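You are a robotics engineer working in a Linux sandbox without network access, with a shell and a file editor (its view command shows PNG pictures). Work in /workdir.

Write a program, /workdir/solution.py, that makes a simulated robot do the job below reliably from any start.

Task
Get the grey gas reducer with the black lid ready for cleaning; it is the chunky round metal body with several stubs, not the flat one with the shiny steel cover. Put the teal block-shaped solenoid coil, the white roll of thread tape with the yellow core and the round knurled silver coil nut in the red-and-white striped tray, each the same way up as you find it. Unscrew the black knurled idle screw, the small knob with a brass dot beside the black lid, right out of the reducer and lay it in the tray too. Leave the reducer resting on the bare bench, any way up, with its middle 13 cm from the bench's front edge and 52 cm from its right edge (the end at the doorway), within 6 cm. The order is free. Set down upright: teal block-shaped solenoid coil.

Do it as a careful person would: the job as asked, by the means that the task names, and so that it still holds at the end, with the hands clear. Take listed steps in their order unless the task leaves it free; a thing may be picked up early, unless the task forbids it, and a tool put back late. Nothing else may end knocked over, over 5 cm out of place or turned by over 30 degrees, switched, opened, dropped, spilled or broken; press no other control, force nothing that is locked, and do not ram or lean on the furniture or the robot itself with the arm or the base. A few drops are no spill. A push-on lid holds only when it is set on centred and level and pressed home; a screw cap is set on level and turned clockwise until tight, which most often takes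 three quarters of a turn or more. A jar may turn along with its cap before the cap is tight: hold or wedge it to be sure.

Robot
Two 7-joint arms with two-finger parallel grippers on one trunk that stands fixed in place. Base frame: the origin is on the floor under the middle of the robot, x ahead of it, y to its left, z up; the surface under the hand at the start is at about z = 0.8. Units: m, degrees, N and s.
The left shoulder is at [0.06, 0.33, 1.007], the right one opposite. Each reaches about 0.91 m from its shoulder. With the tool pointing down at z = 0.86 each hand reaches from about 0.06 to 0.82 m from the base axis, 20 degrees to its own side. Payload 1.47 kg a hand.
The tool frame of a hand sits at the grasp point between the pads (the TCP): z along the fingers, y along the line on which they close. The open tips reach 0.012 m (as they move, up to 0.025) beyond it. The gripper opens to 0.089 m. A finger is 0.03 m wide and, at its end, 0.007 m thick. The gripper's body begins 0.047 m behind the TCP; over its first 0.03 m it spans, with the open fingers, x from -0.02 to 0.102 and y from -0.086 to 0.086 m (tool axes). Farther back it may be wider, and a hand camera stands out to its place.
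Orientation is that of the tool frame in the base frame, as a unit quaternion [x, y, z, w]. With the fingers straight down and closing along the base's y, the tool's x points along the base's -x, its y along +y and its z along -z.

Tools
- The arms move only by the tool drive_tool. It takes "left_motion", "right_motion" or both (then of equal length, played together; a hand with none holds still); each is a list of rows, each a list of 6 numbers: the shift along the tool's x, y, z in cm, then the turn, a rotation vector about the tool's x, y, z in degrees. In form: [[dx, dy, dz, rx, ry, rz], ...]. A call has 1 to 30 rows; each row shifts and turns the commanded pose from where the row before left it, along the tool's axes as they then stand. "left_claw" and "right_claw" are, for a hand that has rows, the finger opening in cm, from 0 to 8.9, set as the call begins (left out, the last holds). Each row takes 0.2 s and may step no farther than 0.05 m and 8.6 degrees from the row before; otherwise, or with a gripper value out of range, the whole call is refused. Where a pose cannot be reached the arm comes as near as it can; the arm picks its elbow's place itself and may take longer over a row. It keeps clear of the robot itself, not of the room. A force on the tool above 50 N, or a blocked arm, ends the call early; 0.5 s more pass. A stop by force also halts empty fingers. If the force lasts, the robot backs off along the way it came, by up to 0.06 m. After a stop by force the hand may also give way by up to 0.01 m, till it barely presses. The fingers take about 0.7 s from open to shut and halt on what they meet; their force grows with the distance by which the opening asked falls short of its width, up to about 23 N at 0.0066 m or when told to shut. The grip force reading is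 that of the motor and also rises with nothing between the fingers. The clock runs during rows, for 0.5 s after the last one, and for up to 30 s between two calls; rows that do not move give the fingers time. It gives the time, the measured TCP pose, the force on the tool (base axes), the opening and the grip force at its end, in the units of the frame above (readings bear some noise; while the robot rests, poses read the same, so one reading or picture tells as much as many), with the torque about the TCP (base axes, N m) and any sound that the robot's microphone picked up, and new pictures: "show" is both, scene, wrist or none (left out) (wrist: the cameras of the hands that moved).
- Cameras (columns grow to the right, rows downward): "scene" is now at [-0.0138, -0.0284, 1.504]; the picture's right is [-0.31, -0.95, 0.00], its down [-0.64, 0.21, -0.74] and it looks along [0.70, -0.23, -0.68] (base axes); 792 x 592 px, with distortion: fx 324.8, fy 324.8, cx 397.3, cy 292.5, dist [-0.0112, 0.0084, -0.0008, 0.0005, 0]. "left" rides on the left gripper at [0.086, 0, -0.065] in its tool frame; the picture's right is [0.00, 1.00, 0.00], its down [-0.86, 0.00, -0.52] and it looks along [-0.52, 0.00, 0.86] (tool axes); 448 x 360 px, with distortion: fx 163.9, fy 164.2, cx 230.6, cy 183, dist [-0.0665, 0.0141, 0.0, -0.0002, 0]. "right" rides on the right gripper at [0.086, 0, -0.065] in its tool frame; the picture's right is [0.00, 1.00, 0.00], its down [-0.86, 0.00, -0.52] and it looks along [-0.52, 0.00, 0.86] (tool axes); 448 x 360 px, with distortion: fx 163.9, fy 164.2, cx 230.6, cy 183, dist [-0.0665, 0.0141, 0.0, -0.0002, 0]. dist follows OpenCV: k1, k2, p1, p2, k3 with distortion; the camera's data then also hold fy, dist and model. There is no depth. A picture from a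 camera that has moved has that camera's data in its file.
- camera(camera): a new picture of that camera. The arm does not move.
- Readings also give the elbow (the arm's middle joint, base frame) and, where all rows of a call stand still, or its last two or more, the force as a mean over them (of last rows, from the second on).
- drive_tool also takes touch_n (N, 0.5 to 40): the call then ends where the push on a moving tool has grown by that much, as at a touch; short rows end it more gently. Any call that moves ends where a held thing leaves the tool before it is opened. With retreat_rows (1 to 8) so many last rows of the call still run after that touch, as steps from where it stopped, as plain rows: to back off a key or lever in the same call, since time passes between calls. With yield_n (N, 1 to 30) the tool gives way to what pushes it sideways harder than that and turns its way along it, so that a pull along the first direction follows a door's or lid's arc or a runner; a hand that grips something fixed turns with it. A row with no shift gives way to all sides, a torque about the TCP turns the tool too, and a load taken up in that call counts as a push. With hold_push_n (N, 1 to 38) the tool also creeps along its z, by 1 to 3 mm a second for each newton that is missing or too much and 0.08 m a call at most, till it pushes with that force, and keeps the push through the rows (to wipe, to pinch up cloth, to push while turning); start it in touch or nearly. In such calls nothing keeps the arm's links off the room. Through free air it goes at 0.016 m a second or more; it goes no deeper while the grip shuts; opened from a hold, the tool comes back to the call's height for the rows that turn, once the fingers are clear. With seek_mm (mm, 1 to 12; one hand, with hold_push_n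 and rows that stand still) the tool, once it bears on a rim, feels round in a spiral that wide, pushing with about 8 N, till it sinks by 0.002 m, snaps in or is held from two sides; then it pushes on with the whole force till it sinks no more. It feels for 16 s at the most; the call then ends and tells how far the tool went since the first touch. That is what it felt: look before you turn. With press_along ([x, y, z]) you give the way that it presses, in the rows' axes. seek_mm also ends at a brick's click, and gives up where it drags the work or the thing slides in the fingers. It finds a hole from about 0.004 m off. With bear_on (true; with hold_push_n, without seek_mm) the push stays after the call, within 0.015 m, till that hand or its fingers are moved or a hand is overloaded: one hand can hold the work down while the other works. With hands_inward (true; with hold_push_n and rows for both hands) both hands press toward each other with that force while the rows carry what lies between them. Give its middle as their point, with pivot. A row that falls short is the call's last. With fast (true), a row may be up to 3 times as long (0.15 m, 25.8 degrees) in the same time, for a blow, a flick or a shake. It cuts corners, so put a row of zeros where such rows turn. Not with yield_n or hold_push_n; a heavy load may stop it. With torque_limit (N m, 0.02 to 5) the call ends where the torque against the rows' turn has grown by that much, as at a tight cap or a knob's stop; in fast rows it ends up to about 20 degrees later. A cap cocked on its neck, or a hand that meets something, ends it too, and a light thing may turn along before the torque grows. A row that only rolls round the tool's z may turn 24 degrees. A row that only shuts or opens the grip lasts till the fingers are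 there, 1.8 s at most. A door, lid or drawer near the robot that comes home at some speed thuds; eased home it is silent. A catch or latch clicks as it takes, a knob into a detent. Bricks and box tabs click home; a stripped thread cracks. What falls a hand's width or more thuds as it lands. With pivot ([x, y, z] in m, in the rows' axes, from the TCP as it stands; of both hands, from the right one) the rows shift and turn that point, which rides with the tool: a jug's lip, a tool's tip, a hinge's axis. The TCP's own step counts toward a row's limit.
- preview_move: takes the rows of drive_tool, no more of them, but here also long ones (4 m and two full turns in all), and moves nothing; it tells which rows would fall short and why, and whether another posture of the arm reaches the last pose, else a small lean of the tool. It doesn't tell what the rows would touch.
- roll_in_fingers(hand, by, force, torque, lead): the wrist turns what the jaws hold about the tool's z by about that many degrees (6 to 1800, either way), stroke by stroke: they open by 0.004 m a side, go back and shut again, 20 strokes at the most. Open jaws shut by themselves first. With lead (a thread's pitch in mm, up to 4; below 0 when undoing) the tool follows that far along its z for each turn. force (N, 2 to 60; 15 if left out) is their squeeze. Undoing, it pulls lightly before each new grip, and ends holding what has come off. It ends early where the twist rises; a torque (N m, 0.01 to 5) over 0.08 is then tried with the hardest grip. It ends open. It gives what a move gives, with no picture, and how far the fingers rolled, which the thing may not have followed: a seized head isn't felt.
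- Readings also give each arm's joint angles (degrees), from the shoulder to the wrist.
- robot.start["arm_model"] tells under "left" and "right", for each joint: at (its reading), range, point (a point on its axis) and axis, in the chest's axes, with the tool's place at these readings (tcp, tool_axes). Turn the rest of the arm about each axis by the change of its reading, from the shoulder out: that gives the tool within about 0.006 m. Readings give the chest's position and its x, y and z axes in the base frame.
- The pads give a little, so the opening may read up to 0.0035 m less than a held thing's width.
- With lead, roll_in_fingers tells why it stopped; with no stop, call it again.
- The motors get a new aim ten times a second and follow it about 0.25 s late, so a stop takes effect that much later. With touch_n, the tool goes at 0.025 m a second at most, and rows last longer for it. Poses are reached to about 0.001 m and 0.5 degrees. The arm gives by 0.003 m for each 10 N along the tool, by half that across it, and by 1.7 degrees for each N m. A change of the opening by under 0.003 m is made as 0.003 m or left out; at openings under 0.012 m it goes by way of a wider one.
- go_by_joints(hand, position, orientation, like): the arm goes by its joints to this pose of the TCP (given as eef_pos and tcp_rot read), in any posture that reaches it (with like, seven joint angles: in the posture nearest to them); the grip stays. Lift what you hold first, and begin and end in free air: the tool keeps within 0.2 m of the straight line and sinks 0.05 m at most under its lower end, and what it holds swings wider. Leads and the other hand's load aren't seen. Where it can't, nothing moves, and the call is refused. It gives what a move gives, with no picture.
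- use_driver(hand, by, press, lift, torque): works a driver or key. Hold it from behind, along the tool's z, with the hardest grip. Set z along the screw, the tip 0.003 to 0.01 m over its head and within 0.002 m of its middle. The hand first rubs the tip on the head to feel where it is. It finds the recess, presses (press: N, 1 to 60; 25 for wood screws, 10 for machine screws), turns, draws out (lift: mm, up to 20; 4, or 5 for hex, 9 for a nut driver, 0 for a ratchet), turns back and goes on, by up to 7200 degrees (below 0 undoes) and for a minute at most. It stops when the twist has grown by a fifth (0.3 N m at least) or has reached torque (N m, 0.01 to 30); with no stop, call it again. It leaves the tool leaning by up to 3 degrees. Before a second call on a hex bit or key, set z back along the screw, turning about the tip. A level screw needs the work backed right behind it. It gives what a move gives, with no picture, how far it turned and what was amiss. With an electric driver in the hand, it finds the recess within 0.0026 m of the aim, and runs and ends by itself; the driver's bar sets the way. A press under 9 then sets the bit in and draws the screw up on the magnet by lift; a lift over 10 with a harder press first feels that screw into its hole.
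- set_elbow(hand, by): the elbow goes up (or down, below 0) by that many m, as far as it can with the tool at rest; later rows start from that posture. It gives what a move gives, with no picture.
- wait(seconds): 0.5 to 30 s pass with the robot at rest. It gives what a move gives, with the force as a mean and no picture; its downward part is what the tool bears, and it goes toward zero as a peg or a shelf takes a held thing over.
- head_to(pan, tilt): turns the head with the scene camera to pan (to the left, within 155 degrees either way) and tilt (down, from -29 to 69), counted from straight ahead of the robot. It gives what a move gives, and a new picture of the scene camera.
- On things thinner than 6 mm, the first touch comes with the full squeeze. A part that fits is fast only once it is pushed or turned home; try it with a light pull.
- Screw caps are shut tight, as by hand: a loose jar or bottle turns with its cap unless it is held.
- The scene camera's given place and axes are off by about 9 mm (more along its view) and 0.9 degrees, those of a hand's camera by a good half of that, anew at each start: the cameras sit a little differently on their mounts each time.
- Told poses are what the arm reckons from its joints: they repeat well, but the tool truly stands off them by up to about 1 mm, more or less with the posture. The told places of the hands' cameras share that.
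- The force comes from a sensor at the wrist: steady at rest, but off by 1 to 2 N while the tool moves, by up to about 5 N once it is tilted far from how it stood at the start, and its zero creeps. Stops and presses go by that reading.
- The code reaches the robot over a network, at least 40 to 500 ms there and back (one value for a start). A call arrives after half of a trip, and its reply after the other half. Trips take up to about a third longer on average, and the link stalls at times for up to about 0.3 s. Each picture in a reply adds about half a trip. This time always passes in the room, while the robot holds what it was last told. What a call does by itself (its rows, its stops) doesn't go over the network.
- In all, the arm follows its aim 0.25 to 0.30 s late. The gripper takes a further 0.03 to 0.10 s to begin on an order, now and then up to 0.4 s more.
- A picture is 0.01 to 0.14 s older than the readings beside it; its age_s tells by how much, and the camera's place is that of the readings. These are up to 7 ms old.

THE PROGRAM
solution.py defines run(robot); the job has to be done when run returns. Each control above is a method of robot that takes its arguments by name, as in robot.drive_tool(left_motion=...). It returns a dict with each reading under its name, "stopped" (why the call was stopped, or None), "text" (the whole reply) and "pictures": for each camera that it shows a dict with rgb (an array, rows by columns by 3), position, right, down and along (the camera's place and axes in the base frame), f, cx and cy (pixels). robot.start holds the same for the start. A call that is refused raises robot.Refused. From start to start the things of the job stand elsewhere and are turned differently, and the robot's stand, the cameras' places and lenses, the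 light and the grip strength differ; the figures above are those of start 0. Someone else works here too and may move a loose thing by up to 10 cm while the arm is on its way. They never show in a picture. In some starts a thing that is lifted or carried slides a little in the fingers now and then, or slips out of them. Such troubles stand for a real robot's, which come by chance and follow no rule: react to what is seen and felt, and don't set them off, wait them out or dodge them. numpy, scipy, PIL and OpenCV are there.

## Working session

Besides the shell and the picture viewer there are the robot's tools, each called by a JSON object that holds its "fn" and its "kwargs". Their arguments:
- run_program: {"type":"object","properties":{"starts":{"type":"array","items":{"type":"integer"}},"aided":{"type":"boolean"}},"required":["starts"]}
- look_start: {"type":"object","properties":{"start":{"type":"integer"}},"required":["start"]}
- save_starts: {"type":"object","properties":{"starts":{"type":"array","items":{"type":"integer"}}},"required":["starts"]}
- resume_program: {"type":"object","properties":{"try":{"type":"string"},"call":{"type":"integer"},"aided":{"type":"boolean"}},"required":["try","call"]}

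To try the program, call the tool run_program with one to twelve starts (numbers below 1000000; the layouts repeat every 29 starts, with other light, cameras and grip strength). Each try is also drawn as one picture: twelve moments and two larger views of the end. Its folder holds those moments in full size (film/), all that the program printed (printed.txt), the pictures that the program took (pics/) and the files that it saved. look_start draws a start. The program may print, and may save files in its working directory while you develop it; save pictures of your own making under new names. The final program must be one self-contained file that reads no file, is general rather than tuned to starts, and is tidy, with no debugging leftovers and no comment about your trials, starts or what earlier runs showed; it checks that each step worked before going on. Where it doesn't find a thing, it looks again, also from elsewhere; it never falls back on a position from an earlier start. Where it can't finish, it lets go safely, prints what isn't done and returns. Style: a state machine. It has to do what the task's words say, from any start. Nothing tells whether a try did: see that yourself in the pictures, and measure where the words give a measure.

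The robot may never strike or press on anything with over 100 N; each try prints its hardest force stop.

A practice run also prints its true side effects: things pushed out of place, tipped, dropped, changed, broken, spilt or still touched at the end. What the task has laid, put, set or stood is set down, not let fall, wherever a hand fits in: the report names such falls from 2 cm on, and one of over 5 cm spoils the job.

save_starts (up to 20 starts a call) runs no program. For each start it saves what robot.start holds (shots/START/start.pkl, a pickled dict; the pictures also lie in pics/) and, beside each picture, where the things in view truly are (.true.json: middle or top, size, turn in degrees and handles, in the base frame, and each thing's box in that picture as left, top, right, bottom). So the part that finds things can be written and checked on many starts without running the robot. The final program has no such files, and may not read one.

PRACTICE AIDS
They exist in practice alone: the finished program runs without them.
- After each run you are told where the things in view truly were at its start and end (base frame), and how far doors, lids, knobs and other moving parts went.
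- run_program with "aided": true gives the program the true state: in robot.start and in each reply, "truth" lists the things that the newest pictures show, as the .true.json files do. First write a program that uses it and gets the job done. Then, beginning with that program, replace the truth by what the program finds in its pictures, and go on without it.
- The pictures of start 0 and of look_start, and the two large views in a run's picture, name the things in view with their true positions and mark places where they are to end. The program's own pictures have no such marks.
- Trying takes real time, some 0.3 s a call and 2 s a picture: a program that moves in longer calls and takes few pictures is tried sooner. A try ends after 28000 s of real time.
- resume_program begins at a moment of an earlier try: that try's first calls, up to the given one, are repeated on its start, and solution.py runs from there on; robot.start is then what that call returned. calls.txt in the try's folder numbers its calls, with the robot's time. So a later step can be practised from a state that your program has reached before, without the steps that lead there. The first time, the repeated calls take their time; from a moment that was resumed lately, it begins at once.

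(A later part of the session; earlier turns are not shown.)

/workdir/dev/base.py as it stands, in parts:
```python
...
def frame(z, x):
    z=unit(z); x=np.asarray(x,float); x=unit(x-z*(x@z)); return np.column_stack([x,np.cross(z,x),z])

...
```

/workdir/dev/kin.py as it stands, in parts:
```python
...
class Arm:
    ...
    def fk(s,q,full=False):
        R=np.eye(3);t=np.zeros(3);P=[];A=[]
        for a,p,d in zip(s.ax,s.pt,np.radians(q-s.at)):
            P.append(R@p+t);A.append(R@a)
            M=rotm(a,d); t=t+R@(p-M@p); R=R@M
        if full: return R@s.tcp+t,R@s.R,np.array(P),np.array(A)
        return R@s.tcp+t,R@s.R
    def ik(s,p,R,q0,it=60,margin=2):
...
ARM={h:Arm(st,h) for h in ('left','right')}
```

View /workdir/start0/pics/000_scene.png

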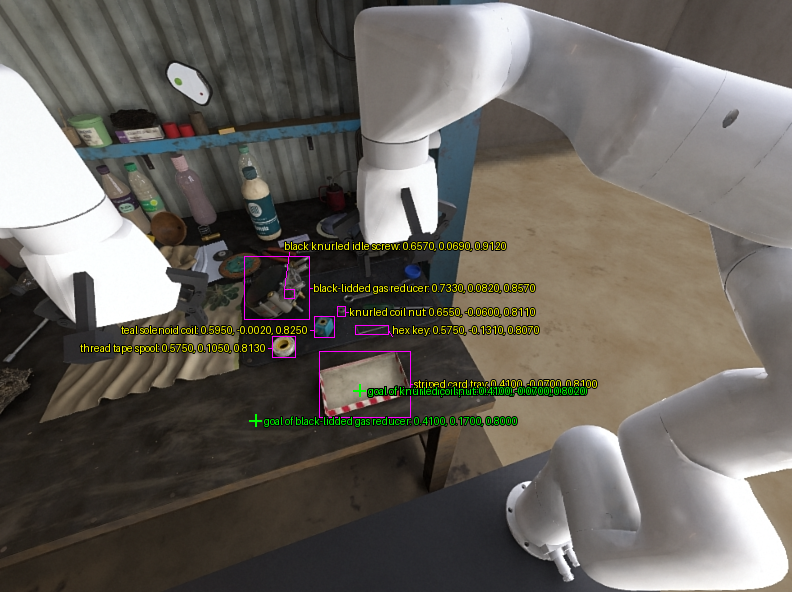

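```bash
cd /workdir; cat dev/e5.py dev/e6.py dev/e7.py; cat dev/tab.py; python3 dev/tab.py | head -45; cat dev/mont.py
```

```text
def run(robot):
    b=Bot(robot)
    C=np.array([0.683,0.032,0.857]); L=local_frame(168)
    W=lambda *l: C+L@np.array(l)/1000
    b.go('left',[0.3,0.45,1.15])
    h='right'
    R0=frame(-L[:,2],L[:,0]); R=R0@rz(20)
    b.go(h,[0.55,-0.12,1.05],R,claw=2.7)
    b.go(h,W(71.8,-34.2,130),R)
    b.go(h,W(71.8,-34.2,100),R,step=0.02); b.pic(h)
    b.go(h,W(71.8,-34.2,80),R,step=0.005,touch_n=3); b.pic(h)
    Z=[0]*6
    def d(rows,claw=None,**k):
        a={'right_motion':rows}
        if claw is not None: a['right_claw']=claw
        b.last=r=robot.drive_tool(**a,**k); p,Rr=b.pose(h)
        f=np.array(r.get('right_mean force',r['right_force']))
        return f"t{r['time_s']} p{np.round((p-C)@L*1000,1)} r{np.degrees(Rot.from_matrix(R.T@Rr).as_rotvec()).round(1)} F{np.round(f@L,1)} T{np.round(np.array(r['right_torque'])@L,2)} o{r['right_opening']} g{r['right_grip_force']} {r['stopped'] or ''} {r.get('sound','')}"
    print(d([[0,0,0,0,0,15]]*2+[Z]*3))
    for i in range(40):
        print(i,'close',d([Z]*4,1.0))
        print(i,'roll ',d([[0,0,-0.005,0,0,-20]]*3+[Z]*3))
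        if i%4==0 or i>30:
            b.pic(h); tr(b,'reducer','idle')
        print(i,'open ',d([Z]*2+[[0,0,0,0,0,20]]*3+[Z]*2,2.7))
def run(robot):
    b=Bot(robot)
    C=np.array([0.683,0.032,0.857]); L=local_frame(168)
    W=lambda *l: C+L@np.array(l)/1000
    h='right'
    R0=frame(-L[:,2],L[:,0]); R=R0@rz(20)
    Z=[0]*6
    def d(rows,claw=None,**k):
        a={'right_motion':rows}
        if claw is not None: a['right_claw']=claw
        b.last=r=robot.drive_tool(**a,**k); p,Rr=b.pose(h)
        f=np.array(r.get('right_mean force',r['right_force'])); b.f=f@L; b.l=(p-C)@L*1000
        return f"p{np.round((p-C)@L*1000,1)} F{np.round(f@L,1)} o{r['right_opening']} {r['stopped'] or ''} {r.get('sound','')}"
    print(d([Z]*3)); f0=b.f
    for i in range(40,100):
        z=80+i/6
        d([[0,0,(b.l[2]-z)/10,0,0,0]]); d([Z]*3,1.0)
        s=d([[0,0,-0.005,0,0,-20]]*3+[Z]*3); f1=b.f; l1=b.l
        s2=d([[0,0,-0.05,0,0,0]]*3+[Z]*3)
        print(i,s,'|',s2,'dF',round(b.f[2]-f1[2],1),'dz',round(b.l[2]-l1[2],1))
        if b.f[2]-f0[2]>-0.7:
            print('more',d([[0,0,-0.05,0,0,0]]*3+[Z]*3))
            if b.f[2]-f0[2]>-0.7:
                b.pic(h); tr(b,'reducer','idle')
                for k in range(3):
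                    print('out',d([[0,0,-0.1,0,0,0]]*6+[Z]*3)); b.pic(h); tr(b,'reducer','idle')
                break
        if i%6==0:
            b.pic(h); tr(b,'reducer','idle')
        d([[0,0,0.15,0,0,0]])
        d([Z]*2+[[0,0,0,0,0,20]]*3+[Z]*2,2.7)
def run(robot):
    b=Bot(robot); h='right'
    sh=lambda r:print({k:v for k,v in r.items() if not k.startswith(('left','right_j','right_el','chest','head','truth','pictures','text'))})
    print(robot.preview_move(right_motion=[[0,0,10,0,0,0],[-50,20,0,0,0,0],[0,0,0,0,0,-90]]))
    print(robot.preview_move(right_motion=[[0,0,10,0,0,0]]))
    print(robot.preview_move(right_motion=[[0,0,10,0,0,-100]]))
    print(robot.preview_move(right_motion=[[-38,0,30,0,0,0]]))
    b.go('left',[0.3,0.45,1.15])
    for row in ([0.004,0,0,0,0,0.04],[0.014,0,0,0,0,0.14],[0.1,0,0,0,0,0.004]):
        p0,R0=b.pose(h); b.last=robot.drive_tool(right_motion=[row]*30); p1,R1=b.pose(h)
        print(row,(p1-p0)@R0*1000,np.degrees(Rot.from_matrix(R0.T@R1).as_rotvec()))
    for c,tilt in ((8.9,0),(6.5,0),(4,0),(2,0),(0,0),(2,-20),(2,30),(2,55)):
        b.go(h,[0.36,0.08,0.90])
        b.go(h,[0.36,0.08,0.85],DOWN@ry(tilt) if tilt<=0 else rz(-130)@DOWN@ry(tilt),claw=c)
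        r=b.go(h,[0.36,0.08,0.80],step=0.002,touch_n=2.5); sh(r); print(b.pose(h)[1][:,2])
    b.go(h,[0.36,0.08,0.95])
    r=robot.go_by_joints(hand=h,position=[0.5,-0.2,1.0],orientation=[0,1,0,0],like=[65,-20,-24,97,-8,101,-140]); print(r['text'])
    r=robot.head_to(pan=-5,tilt=50); print(r.keys())
    r=robot.camera(camera='left'); print(r.keys(), r['text'], {k:v for k,v in r['pictures']['left'].items() if k!='rgb'})
import json,pickle
names={}
for s in range(40):
    th={}
    for c in ['scene','left','right']:
        for t in json.load(open(f'shots/{s}/pics/000_{c}.true.json'))['things']:
            k=t['name']+('_top' if 'top' in t else '')
            th[k]=t
    for k,t in th.items(): names.setdefault(k,[]).append((s,t))
for k,v in names.items():
    print(k)
    for s,t in v:
        print('  ',s,t.get('centre',t.get('top')),t['size'],t['yaw'],t.get('tilt'),t.get('foot_top_z'))
teal solenoid coil
   0 [0.595, -0.002, 0.825] [0.036, 0.051, 0.04] -125.0 0 [0.805, 0.844]
   1 [0.645, -0.002, 0.825] [0.036, 0.051, 0.04] -125.0 0 [0.805, 0.844]
   2 [0.595, -0.052, 0.825] [0.036, 0.051, 0.04] -125.0 0 [0.805, 0.844]
   3 [0.645, -0.052, 0.825] [0.036, 0.051, 0.04] -125.0 0 [0.805, 0.844]
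   4 [0.595, -0.052, 0.825] [0.036, 0.051, 0.04] -125.0 0 [0.805, 0.844]
   5 [0.595, -0.102, 0.825] [0.036, 0.051, 0.04] -125.0 0 [0.805, 0.844]
   6 [0.545, -0.102, 0.825] [0.036, 0.051, 0.04] -125.0 0 [0.805, 0.844]
   7 [0.595, -0.052, 0.825] [0.036, 0.051, 0.04] -125.0 0 [0.805, 0.844]
   8 [0.595, -0.052, 0.825] [0.036, 0.051, 0.04] -125.0 0 [0.805, 0.844]
   9 [0.545, -0.052, 0.825] [0.036, 0.051, 0.04] -125.0 0 [0.805, 0.844]
   10 [0.645, -0.002, 0.825] [0.036, 0.051, 0.04] -125.0 0 [0.805, 0.844]
   11 [0.595, -0.052, 0.825] [0.036, 0.051, 0.04] -125.0 0 [0.805, 0.844]
   12 [0.595, -0.052, 0.825] [0.036, 0.051, 0.04] -125.0 0 [0.805, 0.844]
   13 [0.645, -0.052, 0.825] [0.036, 0.051, 0.04] -125.0 0 [0.805, 0.844]
   14 [0.595, -0.052, 0.825] [0.036, 0.051, 0.04] -125.0 0 [0.805, 0.844]
   15 [0.645, -0.052, 0.825] [0.036, 0.051, 0.04] -125.0 0 [0.805, 0.844]
   16 [0.595, -0.052, 0.825] [0.036, 0.051, 0.04] -125.0 0 [0.805, 0.844]
   17 [0.595, -0.002, 0.825] [0.036, 0.051, 0.04] -125.0 0 [0.805, 0.844]
   18 [0.545, -0.052, 0.825] [0.036, 0.051, 0.04] -125.0 0 [0.805, 0.844]
   19 [0.595, -0.052, 0.825] [0.036, 0.051, 0.04] -125.0 0 [0.805, 0.844]
   20 [0.595, -0.002, 0.825] [0.036, 0.051, 0.04] -125.0 0 [0.805, 0.844]
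   21 [0.545, -0.052, 0.825] [0.036, 0.051, 0.04] -125.0 0 [0.805, 0.844]
   22 [0.595, -0.102, 0.825] [0.036, 0.051, 0.04] -125.0 0 [0.805, 0.844]
   23 [0.595, -0.002, 0.825] [0.036, 0.051, 0.04] -125.0 0 [0.805, 0.844]
   24 [0.595, -0.052, 0.825] [0.036, 0.051, 0.04] -125.0 0 [0.805, 0.844]
   25 [0.595, -0.002, 0.825] [0.036, 0.051, 0.04] -125.0 0 [0.805, 0.844]
   26 [0.645, -0.002, 0.825] [0.036, 0.051, 0.04] -125.0 0 [0.805, 0.844]
   27 [0.595, -0.052, 0.825] [0.036, 0.051, 0.04] -125.0 0 [0.805, 0.844]
   28 [0.595, -0.052, 0.825] [0.036, 0.051, 0.04] -125.0 0 [0.805, 0.844]
   29 [0.595, -0.002, 0.825] [0.036, 0.051, 0.04] -125.0 0 [0.805, 0.844]
   30 [0.645, -0.002, 0.825] [0.036, 0.051, 0.04] -125.0 0 [0.805, 0.844]
   31 [0.595, -0.052, 0.825] [0.036, 0.051, 0.04] -125.0 0 [0.805, 0.844]
   32 [0.645, -0.052, 0.825] [0.036, 0.051, 0.04] -125.0 0 [0.805, 0.844]
   33 [0.595, -0.052, 0.825] [0.036, 0.051, 0.04] -125.0 0 [0.805, 0.844]
   34 [0.595, -0.102, 0.825] [0.036, 0.051, 0.04] -125.0 0 [0.805, 0.844]
   35 [0.545, -0.102, 0.825] [0.036, 0.051, 0.04] -125.0 0 [0.805, 0.844]
   36 [0.595, -0.052, 0.825] [0.036, 0.051, 0.04] -125.0 0 [0.805, 0.844]
   37 [0.595, -0.052, 0.825] [0.036, 0.051, 0.04] -125.0 0 [0.805, 0.844]
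   38 [0.545, -0.052, 0.825] [0.036, 0.051, 0.04] -125.0 0 [0.805, 0.844]
   39 [0.645, -0.002, 0.825] [0.036, 0.051, 0.04] -125.0 0 [0.805, 0.844]
striped card tray_top
   0 [0.41, -0.07, 0.802] [0.17, 0.09] -90.0 None None
   1 [0.46, -0.07, 0.802] [0.17, 0.09] -90.0 None None
   2 [0.41, -0.12, 0.802] [0.17, 0.09] -90.0 None None
import sys,cv2,numpy as np,glob
def mont(files,out,cols=3,sc=1.0,crop=None):
    ims=[]
    for f in files:
        im=cv2.imread(f)
        if crop: im=im[crop[1]:crop[3],crop[0]:crop[2]]
        im=cv2.resize(im,None,fx=sc,fy=sc,interpolation=cv2.INTER_CUBIC)
        cv2.putText(im,f.replace('runs/','').replace('pics/','')[-34:],(4,14),0,0.45,(0,255,0),1)
        ims.append(im)
    h=max(i.shape[0] for i in ims); w=max(i.shape[1] for i in ims)
    ims=[cv2.copyMakeBorder(i,0,h-i.shape[0],0,w-i.shape[1],0) for i in ims]
    while len(ims)%cols: ims.append(np.zeros_like(ims[0]))
    cv2.imwrite(out,np.vstack([np.hstack(ims[i:i+cols]) for i in range(0,len(ims),cols)]))
if __name__=='__main__':
    import argparse
    ap=argparse.ArgumentParser(); ap.add_argument('f',nargs='+'); ap.add_argument('-c',type=int,default=3); ap.add_argument('-s',type=float,default=1); ap.add_argument('--crop'); ap.add_argument('-o',default='dev/m.png')
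    a=ap.parse_args(); mont(a.f,a.o,a.c,a.s,[int(x) for x in a.crop.split(',')] if a.crop else None)Traceback (most recent call last):
  File "/workdir/dev/tab.py", line 13, in <module>
    print('  ',s,t.get('centre',t.get('top')),t['size'],t['yaw'],t.get('tilt'),t.get('foot_top_z'))
    ~~~~~^^^^^^^^^^^^^^^^^^^^^^^^^^^^^^^^^^^^^^^^^^^^^^^^^^^^^^^^^^^^^^^^^^^^^^^^^^^^^^^^^^^^^^^^^^
BrokenPipeError: [Errno 32] Broken pipe
```

```bash
cd /workdir; ls shots/0 shots/0/* | head -30; python3 -c "
import pickle,json
s=pickle.load(open('shots/0/start.pkl','rb'))
print(s.keys()); print(json.dumps(s['arm_model']['right']))
print(open('shots/0/pics/000_right.true.json').read()[:2500])
"; ls runs; cat runs/011_start9/calls.txt | head -20
```

```text
shots/0/start.pkl

shots/0:
pics
start.pkl

shots/0/pics:
000_left.json
000_left.png
000_left.true.json
000_right.json
000_right.png
000_right.true.json
000_scene.json
000_scene.png
000_scene.true.json
dict_keys(['stopped', 'text', 'time_s', 'left_eef_pos', 'left_tcp_rot', 'left_force', 'left_torque', 'left_opening', 'left_grip_force', 'left_joint angles', 'left_elbow', 'right_eef_pos', 'right_tcp_rot', 'right_force', 'right_torque', 'right_opening', 'right_grip_force', 'right_joint angles', 'right_elbow', 'chest position', 'chest axes', 'head pan, tilt', 'pictures', 'arm_model'])
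{"at": [64.95, -20.31, -24.21, 96.84, -8.29, 101.58, -139.64], "range": [[-175.0, 175.0], [-116.0, 118.0], [-175.0, 175.0], [-3.0, 181.0], [-175.0, 175.0], [-95.0, 178.0], [-175.0, 175.0]], "point": [[0.06, -0.33, 0.0], [0.06, -0.33, 0.0], [0.0169, -0.4221, 0.2748], [0.0555, -0.3906, 0.2914], [0.3064, -0.1919, 0.4359], [0.3064, -0.1919, 0.4359], [0.3644, -0.1425, 0.3391]], "axis": [[0.0, 0.0, 1.0], [-0.906, 0.4234, 0.0], [-0.147, -0.3145, 0.9378], [-0.6634, 0.7346, 0.1424], [0.7459, 0.6344, 0.2027], [-0.6481, 0.7616, 0.0012], [0.0007, 0.0022, -1.0]], "slides": [false, false, false, false, false, false, false], "tcp": [0.3645, -0.1421, 0.1893], "tool_axes": [[-1.0, -0.0007, -0.0007], [-0.0007, 1.0, 0.0022], [0.0007, 0.0022, -1.0]]}
{"time_s": 0.0, "things": [{"name": "teal solenoid coil", "centre": [0.595, -0.002, 0.825], "size": [0.036, 0.051, 0.04], "yaw": -125.0, "tilt": 0, "foot_top_z": [0.805, 0.844], "box": [264, 188, 282, 207]}, {"name": "striped card tray", "top": [0.41, -0.07, 0.802], "size": [0.17, 0.09], "yaw": -90.0}, {"name": "thread tape spool", "centre": [0.575, 0.105, 0.813], "size": [0.056, 0.053, 0.016], "yaw": -152.0, "tilt": 0, "foot_top_z": [0.805, 0.821], "box": [296, 181, 315, 198]}, {"name": "knurled coil nut", "centre": [0.655, -0.06, 0.811], "size": [0.022, 0.019, 0.013], "yaw": -90.0, "tilt": 0, "foot_top_z": [0.805, 0.818], "box": [250, 204, 257, 212]}, {"name": "black-lidded gas reducer", "centre": [0.733, 0.082, 0.857], "size": [0.171, 0.127, 0.188], "yaw": 168.0, "tilt": 61, "foot_top_z": [0.756, 0.959], "box": [271, 214, 325, 260]}, {"name": "bench front strip", "top": [0.41, 0.28, 0.8], "size": [1.16, 0.25], "yaw": -90.0}, {"name": "striped card tray", "centre": [0.41, -0.07, 0.81], "size": [0.188, 0.108, 0.021], "yaw": -90.0, "tilt": 0, "foot_top_z":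 [0.8, 0.821], "box": [221, 118, 296, 160]}, {"name": "black knurled idle screw", "centre": [0.657, 0.069, 0.912], "size": [0.019, 0.018, 0.032], "yaw": 168.0, "tilt": 61, "foot_top_z": [0.896, 0.928]}, {"name": "hex key", "centre": [0.575, -0.131, 0.807], "size": [0.087, 0.028, 0.004], "yaw": -88.0, "tilt": 0, "foot_top_z": [0.805, 0.809], "box": [221, 185, 248, 192]}]}
003_start9
004_start9
005_start9
006_start9
007_start9
008_start9
009_start9
010_start9
011_start9
1 0.2 s preview_move
2 0.6 s preview_move
3 1.0 s preview_move
4 1.4 s preview_move
5 3.9 s drive_tool
6 10.8 s drive_tool
7 17.7 s drive_tool
8 24.6 s drive_tool
9 27.4 s drive_tool
10 28.7 s drive_tool
11 34.0 s drive_tool
12 35.5 s drive_tool
13 36.8 s drive_tool
14 41.3 s drive_tool
15 42.8 s drive_tool
16 44.1 s drive_tool
17 48.0 s drive_tool
18 49.3 s drive_tool
19 50.6 s drive_tool
20 54.5 s drive_tool
```

```bash
cd /workdir; cat > dev/tab2.py <<'E'
import json,pickle
for s in range(29):
    th={}
    for c in ['scene','left','right']:
        for t in json.load(open(f'shots/{s}/pics/000_{c}.true.json'))['things']:
            k=t['name']+('_top' if 'top' in t else '')
            th[k]=t
    st=pickle.load(open(f'shots/{s}/start.pkl','rb'))
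    g=lambda k:(th[k]['centre'][:2],th[k]['yaw']) if k in th else None
    print(s,'tray',g('striped card tray'),'tape',g('thread tape spool'),'red',g('black-lidded gas reducer'),'L',[round(x,2) for x in st['left_eef_pos']],'R',[round(x,2) for x in st['right_eef_pos']],st['head pan, tilt'])
E
python3 dev/tab2.py; python3 dev/mont.py shots/{1,6,9,5}/pics/000_right.png shots/{1,6}/pics/000_left.png -c 3 -s 1.2
```

```text
0 tray ([0.41, -0.07], -90.0) tape ([0.575, 0.105], -152.0) red ([0.733, 0.082], 168.0) L [0.34, 0.19, 1.17] R [0.36, -0.14, 1.2] [-17.9, 42.5]
1 tray ([0.46, -0.07], -90.0) tape ([0.62, 0.134], -114.0) red ([0.783, 0.082], 168.0) L [0.35, 0.18, 1.18] R [0.37, -0.14, 1.14] [-11.9, 47.9]
2 tray ([0.41, -0.12], -90.0) tape ([0.572, 0.027], 75.0) red ([0.733, 0.032], 168.0) L [0.35, 0.18, 1.16] R [0.35, -0.17, 1.14] [-0.3, 57.1]
3 tray ([0.46, -0.12], -90.0) tape ([0.627, 0.063], 78.0) red ([0.783, 0.032], 168.0) L [0.36, 0.16, 1.11] R [0.37, -0.14, 1.15] [3.2, 48.8]
4 tray ([0.41, -0.12], -90.0) tape ([0.567, 0.086], 172.0) red ([0.733, 0.032], 168.0) L [0.36, 0.16, 1.09] R [0.41, -0.22, 1.1] [-10.9, 53.1]
5 tray ([0.41, -0.17], -90.0) tape ([0.571, 0.049], -84.0) red ([0.733, -0.018], 168.0) L [0.36, 0.15, 1.11] R [0.36, -0.15, 1.14] [-24.1, 42.4]
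6 tray ([0.36, -0.17], -90.0) tape ([0.524, 0.076], 95.0) red ([0.683, -0.018], 168.0) L [0.38, 0.1, 1.09] R [0.36, -0.16, 1.12] [16.0, 52.8]
7 tray ([0.41, -0.12], -90.0) tape ([0.57, 0.122], -63.0) red ([0.733, 0.032], 168.0) L [0.37, 0.14, 1.2] R [0.35, -0.17, 1.12] [-12.6, 54.1]
8 tray ([0.41, -0.12], -90.0) tape ([0.57, 0.055], -15.0) red ([0.733, 0.032], 168.0) L [0.37, 0.12, 1.09] R [0.36, -0.16, 1.1] [-13.7, 47.9]
9 tray ([0.36, -0.12], -90.0) tape ([0.531, 0.036], 76.0) red ([0.683, 0.032], 168.0) L [0.36, 0.16, 1.15] R [0.35, -0.17, 1.12] [-14.3, 50.3]
10 tray ([0.46, -0.07], -90.0) tape ([0.623, 0.074], -2.0) red ([0.783, 0.082], 168.0) L [0.36, 0.15, 1.1] R [0.37, -0.12, 1.13] [3.1, 45.0]
11 tray ([0.41, -0.12], -90.0) tape ([0.577, 0.097], -81.0) red ([0.733, 0.032], 168.0) L [0.37, 0.13, 1.18] R [0.35, -0.17, 1.16] [-8.8, 48.3]
12 tray ([0.41, -0.12], -90.0) tape ([0.569, 0.051], -171.0) red ([0.733, 0.032], 168.0) L [0.37, 0.11, 1.16] R [0.35, -0.18, 1.18] [-18.6, 49.9]
13 tray ([0.46, -0.12], -90.0) tape ([0.625, 0.119], -147.0) red ([0.783, 0.032], 168.0) L [0.37, 0.12, 1.12] R [0.37, -0.14, 1.13] [-8.4, 44.9]
14 tray ([0.41, -0.12], -90.0) tape ([0.581, 0.056], -87.0) red ([0.733, 0.032], 168.0) L [0.37, 0.11, 1.17] R [0.35, -0.18, 1.17] [0.2, 56.4]
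15 tray ([0.46, -0.12], -90.0) tape ([0.63, 0.095], -179.0) red ([0.783, 0.032], 168.0) L [0.41, 0.22, 1.13] R [0.35, -0.17, 1.12] [-10.9, 41.9]
16 tray ([0.41, -0.12], -90.0) tape ([0.572, 0.047], 176.0) red ([0.733, 0.032], 168.0) L [0.37, 0.14, 1.12] R [0.37, -0.13, 1.18] [-23.8, 45.4]
17 tray ([0.41, -0.07], -90.0) tape ([0.572, 0.121], 12.0) red ([0.733, 0.083], 168.0) L [0.35, 0.17, 1.15] R [0.38, -0.09, 1.16] [1.0, 50.0]
18 tray ([0.36, -0.12], -90.0) tape ([0.529, 0.044], -4.0) red ([0.683, 0.032], 168.0) L [0.35, 0.17, 1.17] R [0.36, -0.14, 1.19] [-18.5, 51.4]
19 tray ([0.41, -0.12], -90.0) tape ([0.569, 0.07], -73.0) red ([0.733, 0.032], 168.0) L [0.35, 0.17, 1.16] R [0.35, -0.17, 1.18] [-18.8, 45.9]
20 tray ([0.41, -0.07], -90.0) tape ([0.579, 0.087], 108.0) red ([0.733, 0.083], 168.0) L [0.35, 0.18, 1.14] R [0.38, -0.1, 1.19] [-15.0, 45.0]
21 tray ([0.36, -0.12], -90.0) tape ([0.521, 0.037], 155.0) red ([0.683, 0.033], 168.0) L [0.37, 0.12, 1.11] R [0.37, -0.14, 1.09] [-17.3, 49.5]
22 tray ([0.41, -0.17], -90.0) tape ([0.575, -0.031], 177.0) red ([0.733, -0.018], 168.0) L [0.38, 0.09, 1.11] R [0.36, -0.16, 1.14] [-10.8, 53.8]
23 tray ([0.41, -0.07], -90.0) tape ([0.568, 0.103], 108.0) red ([0.733, 0.082], 168.0) L [0.34, 0.19, 1.13] R [0.38, -0.1, 1.1] [1.4, 52.8]
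24 tray ([0.41, -0.12], -90.0) tape ([0.579, 0.042], -177.0) red ([0.733, 0.032], 168.0) L [0.38, 0.11, 1.15] R [0.37, -0.13, 1.14] [-0.4, 54.5]
25 tray ([0.41, -0.07], -90.0) tape ([0.571, 0.171], 116.0) red ([0.733, 0.082], 168.0) L [0.35, 0.17, 1.15] R [0.38, -0.09, 1.11] [-0.7, 52.7]
26 tray ([0.46, -0.07], -90.0) tape ([0.626, 0.142], 171.0) red ([0.783, 0.082], 168.0) L [0.34, 0.2, 1.17] R [0.36, -0.16, 1.15] [3.9, 39.9]
27 tray ([0.41, -0.12], -90.0) tape ([0.569, 0.125], 106.0) red ([0.733, 0.032], 168.0) L [0.37, 0.12, 1.13] R [0.35, -0.18, 1.17] [-6.1, 41.6]
28 tray ([0.41, -0.12], -90.0) tape ([0.582, 0.117], -180.0) red ([0.733, 0.032], 168.0) L [0.37, 0.14, 1.16] R [0.37, -0.13, 1.18] [-22.1, 44.2]
```

View /workdir/dev/m.png

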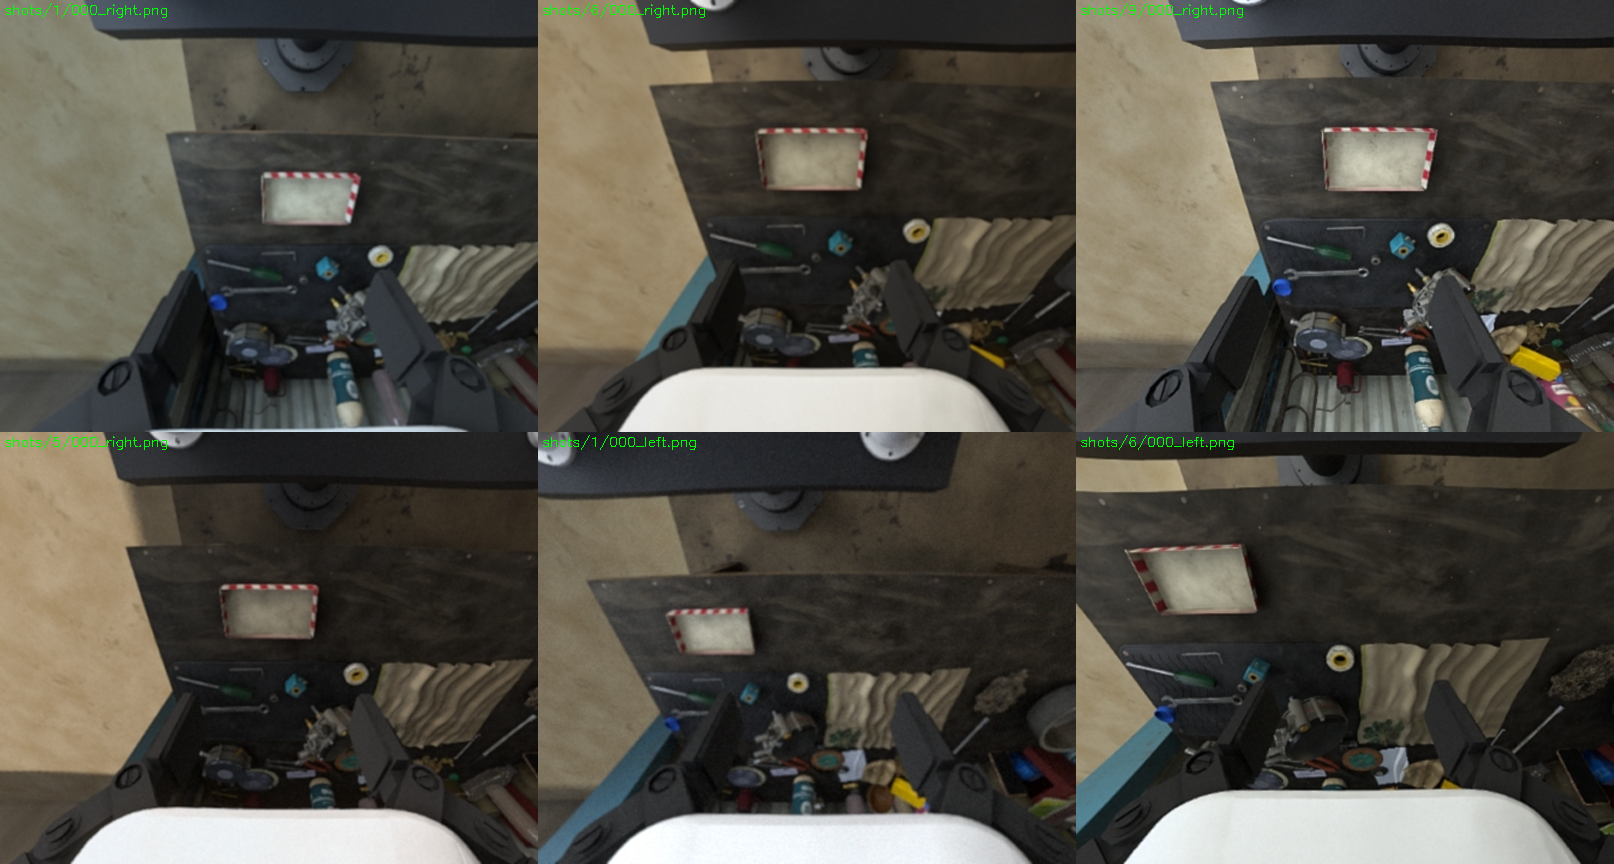

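```bash
cd /workdir; cat > dev/t4.py <<'E'
import sys; sys.path.insert(0,'dev')
from kin import *; from base import *
import json
np.set_printoptions(precision=0,suppress=True,linewidth=200)
print(json.dumps(st['arm_model']['left']))
def down(az,t=0):
    a=np.array([np.cos(np.radians(az)),np.sin(np.radians(az)),0]);t=np.radians(t)
    return frame(np.sin(t)*a-np.cos(t)*np.array([0,0,1]),np.cos(t)*a+np.sin(t)*np.array([0,0,1]))
for h in ('left','right'):
    A=ARM[h]
    p,R=A.fk(np.zeros(7)); print(h,'zero',p*1000,R.round(2).tolist())
    for p in ([0.41,-0.07,0.83],[0.6,0.0,0.83],[0.62,0.14,0.83]):
        q=A.at.copy()
        for az in range(180,-200,-60) if h=='right' else range(180,-200,-60):
            q,e=A.ik(np.array(p),down(az),q); print(h,p,az,q,round(e*1000,1))
for s in range(0,29,4):
    x=pickle.load(open(f'shots/{s}/start.pkl','rb')); print(s,x['left_joint angles'],x['right_joint angles'])
E
python3 dev/t4.py
```

```text
{"at": [59.87, -29.97, -21.46, 108.21, -10.7, 99.86, -140.8], "range": [[-175.0, 175.0], [-116.0, 118.0], [-175.0, 175.0], [-3.0, 181.0], [-175.0, 175.0], [-95.0, 178.0], [-175.0, 175.0]], "point": [[0.06, 0.33, 0.0], [0.06, 0.33, 0.0], [-0.0135, 0.4566, 0.2538], [0.0244, 0.4296, 0.2782], [0.2849, 0.2356, 0.4118], [0.2849, 0.2356, 0.4118], [0.3437, 0.1876, 0.3148]], "axis": [[0.0, 0.0, -1.0], [0.8649, 0.502, 0.0], [0.2507, -0.432, -0.8663], [0.6458, 0.7413, -0.1827], [-0.7634, 0.6229, -0.1709], [0.6322, 0.7748, 0.0002], [0.0001, -0.0004, 1.0]], "slides": [false, false, false, false, false, false, false], "tcp": [0.3437, 0.1877, 0.165], "tool_axes": [[-1.0, 0.0002, 0.0001], [0.0002, 1.0, 0.0004], [-0.0001, 0.0004, -1.0]]}
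left zero [ -41.  330. 1889.] [[-1.0, -0.0, -0.0], [0.0, -1.0, 0.0], [-0.0, 0.0, 1.0]]
left [0.41, -0.07, 0.83] 180 [  67.   23.  -20.  113.   10.   46. -138.] 0.1
left [0.41, -0.07, 0.83] 120 [   8.   29.   45.  112.  -27.   50. -173.] 0.1
left [0.41, -0.07, 0.83] 60 [ -23.   77.   91.  115.  -84.   87. -173.] 164.0
left [0.41, -0.07, 0.83] 0 [  71.   60.  -50.   65. -136.  -73. -156.] 0.0
left [0.41, -0.07, 0.83] -60 [  53.   88.  -12.   -1. -173.  -93. -173.] 75.7
left [0.41, -0.07, 0.83] -120 [  70.   92.  -31.   -1. -173.  -93. -173.] 295.6
left [0.41, -0.07, 0.83] -180 [  88.  112.  -70.   -1. -173.  -93. -173.] 498.6
left [0.6, 0.0, 0.83] 180 [  52.   43.  -29.   83.   22.   60. -161.] 0.1
left [0.6, 0.0, 0.83] 120 [ -14.   88.   98.   80.  -90.   98. -173.] 5.3
left [0.6, 0.0, 0.83] 60 [  36.   83.  -65.   13. -116.  -87.  -97.] 48.3
left [0.6, 0.0, 0.83] 0 [  44.   84.  -91.   32.  -91.  -92. -168.] 48.3
left [0.6, 0.0, 0.83] -60 [  40.   86.  -19.    1. -173.  -84. -173.] 146.5
left [0.6, 0.0, 0.83] -120 [  54.  102.  -62.   -1. -173.  -62. -173.] 344.7
left [0.6, 0.0, 0.83] -180 [  26.   80. -173.   -1. -173.  108. -151.] 79.8
left [0.62, 0.14, 0.83] 180 [  41.   35.  -27.   96.   19.   54. -173.] 0.0
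left [0.62, 0.14, 0.83] 120 [ -37.   93.  101.   94.  -93.  102. -173.] 48.9
left [0.62, 0.14, 0.83] 60 [  24.   82.  -76.   16. -105.  -92. -112.] 16.7
left [0.62, 0.14, 0.83] 0 [  26.   78.  -57.   23. -124.  -87. -173.] 15.0
left [0.62, 0.14, 0.83] -60 [  31.   88.  -22.   -1. -173.  -88. -173.] 185.4
left [0.62, 0.14, 0.83] -120 [  43.  109.  -75.   -1. -173.  -58. -173.] 381.8
left [0.62, 0.14, 0.83] -180 [  13.   80. -173.   -1. -173.  113. -163.] 100.7
right zero [ -41. -330. 1889.] [[-1.0, -0.0, -0.0], [0.0, -1.0, 0.0], [-0.0, 0.0, 1.0]]
right [0.41, -0.07, 0.83] 180 [  68.    7.  -32.  135.    6.   39. -148.] 0.2
right [0.41, -0.07, 0.83] 120 [ 73.   8. -37. 135.   7.  40. -89.] 0.0
right [0.41, -0.07, 0.83] 60 [ 79.   8. -42. 135.   9.  40. -30.] 0.0
right [0.41, -0.07, 0.83] 0 [ 86.   9. -49. 134.  11.  40.  28.] 0.0
right [0.41, -0.07, 0.83] -60 [ 94.  12. -58. 134.  15.  41.  85.] 0.0
right [0.41, -0.07, 0.83] -120 [104.  16. -68. 134.  23.  42. 140.] 0.0
right [0.41, -0.07, 0.83] -180 [117.  56. -89. 129.  63.  68. 173.] 0.0
right [0.6, 0.0, 0.83] 180 [  53.   44.  -30.   83.   23.   60. -162.] 0.0
right [0.6, 0.0, 0.83] 120 [  60.   47.  -40.   82.   32.   63. -106.] 0.0
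right [0.6, 0.0, 0.83] 60 [ 65.  52. -50.  81.  41.  66. -50.] 0.0
right [0.6, 0.0, 0.83] 0 [ 69.  57. -58.  80.  49.  70.   6.] 0.0
right [0.6, 0.0, 0.83] -60 [ 72.  62. -66.  80.  56.  74.  64.] 0.0
right [0.6, 0.0, 0.83] -120 [ 74.  66. -72.  79.  62.  78. 122.] 0.0
right [0.6, 0.0, 0.83] -180 [  77.   94. -105.   81.   97.  104.  173.] 28.5
right [0.62, 0.14, 0.83] 180 [  41.   71.   -5.   29.    5.   80. -141.] 8.0
right [0.62, 0.14, 0.83] 120 [ 40.  71.  -1.  29.   1.  80. -80.] 8.0
right [0.62, 0.14, 0.83] 60 [ 40.  71.  -1.  29.   1.  80. -20.] 8.0
right [0.62, 0.14, 0.83] 0 [40. 71. -1. 29.  1. 80. 40.] 8.1
right [0.62, 0.14, 0.83] -60 [ 40.  71.  -1.  29.   1.  80. 100.] 8.1
right [0.62, 0.14, 0.83] -120 [ 40.  71.  -1.  29.   1.  80. 160.] 8.1
right [0.62, 0.14, 0.83] -180 [ 81.  86. -95.  66.  95.  90. 173.] 121.8
0 [59.9, -30.0, -21.5, 108.2, -10.7, 99.9, -140.8] [65.0, -20.3, -24.2, 96.8, -8.3, 101.6, -139.6]
4 [70.5, -31.1, -29.6, 120.4, -14.9, 87.4, -134.8] [84.3, -37.1, -46.0, 114.8, -25.8, 92.7, -136.4]
8 [46.7, -20.5, -10.6, 116.7, -3.7, 83.5, -142.8] [57.7, -27.5, -20.7, 119.9, -9.4, 86.1, -140.1]
12 [53.8, -16.5, -15.3, 101.2, -4.3, 94.7, -141.3] [70.0, -30.3, -27.2, 104.9, -13.6, 102.1, -136.9]
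16 [69.8, -25.1, -28.2, 112.9, -11.6, 89.5, -136.0] [57.8, -18.4, -19.0, 99.1, -6.0, 98.5, -141.1]
20 [60.0, -30.7, -22.0, 115.0, -11.1, 93.7, -139.9] [43.2, -11.3, -5.9, 92.1, -1.0, 99.1, -142.6]
24 [52.8, -16.1, -14.3, 102.6, -4.0, 93.1, -141.2] [55.8, -20.1, -17.5, 107.5, -5.9, 91.7, -140.8]
28 [68.3, -22.5, -26.6, 104.4, -9.9, 95.8, -137.5] [57.8, -18.8, -19.0, 99.4, -6.1, 98.4, -141.1]
```

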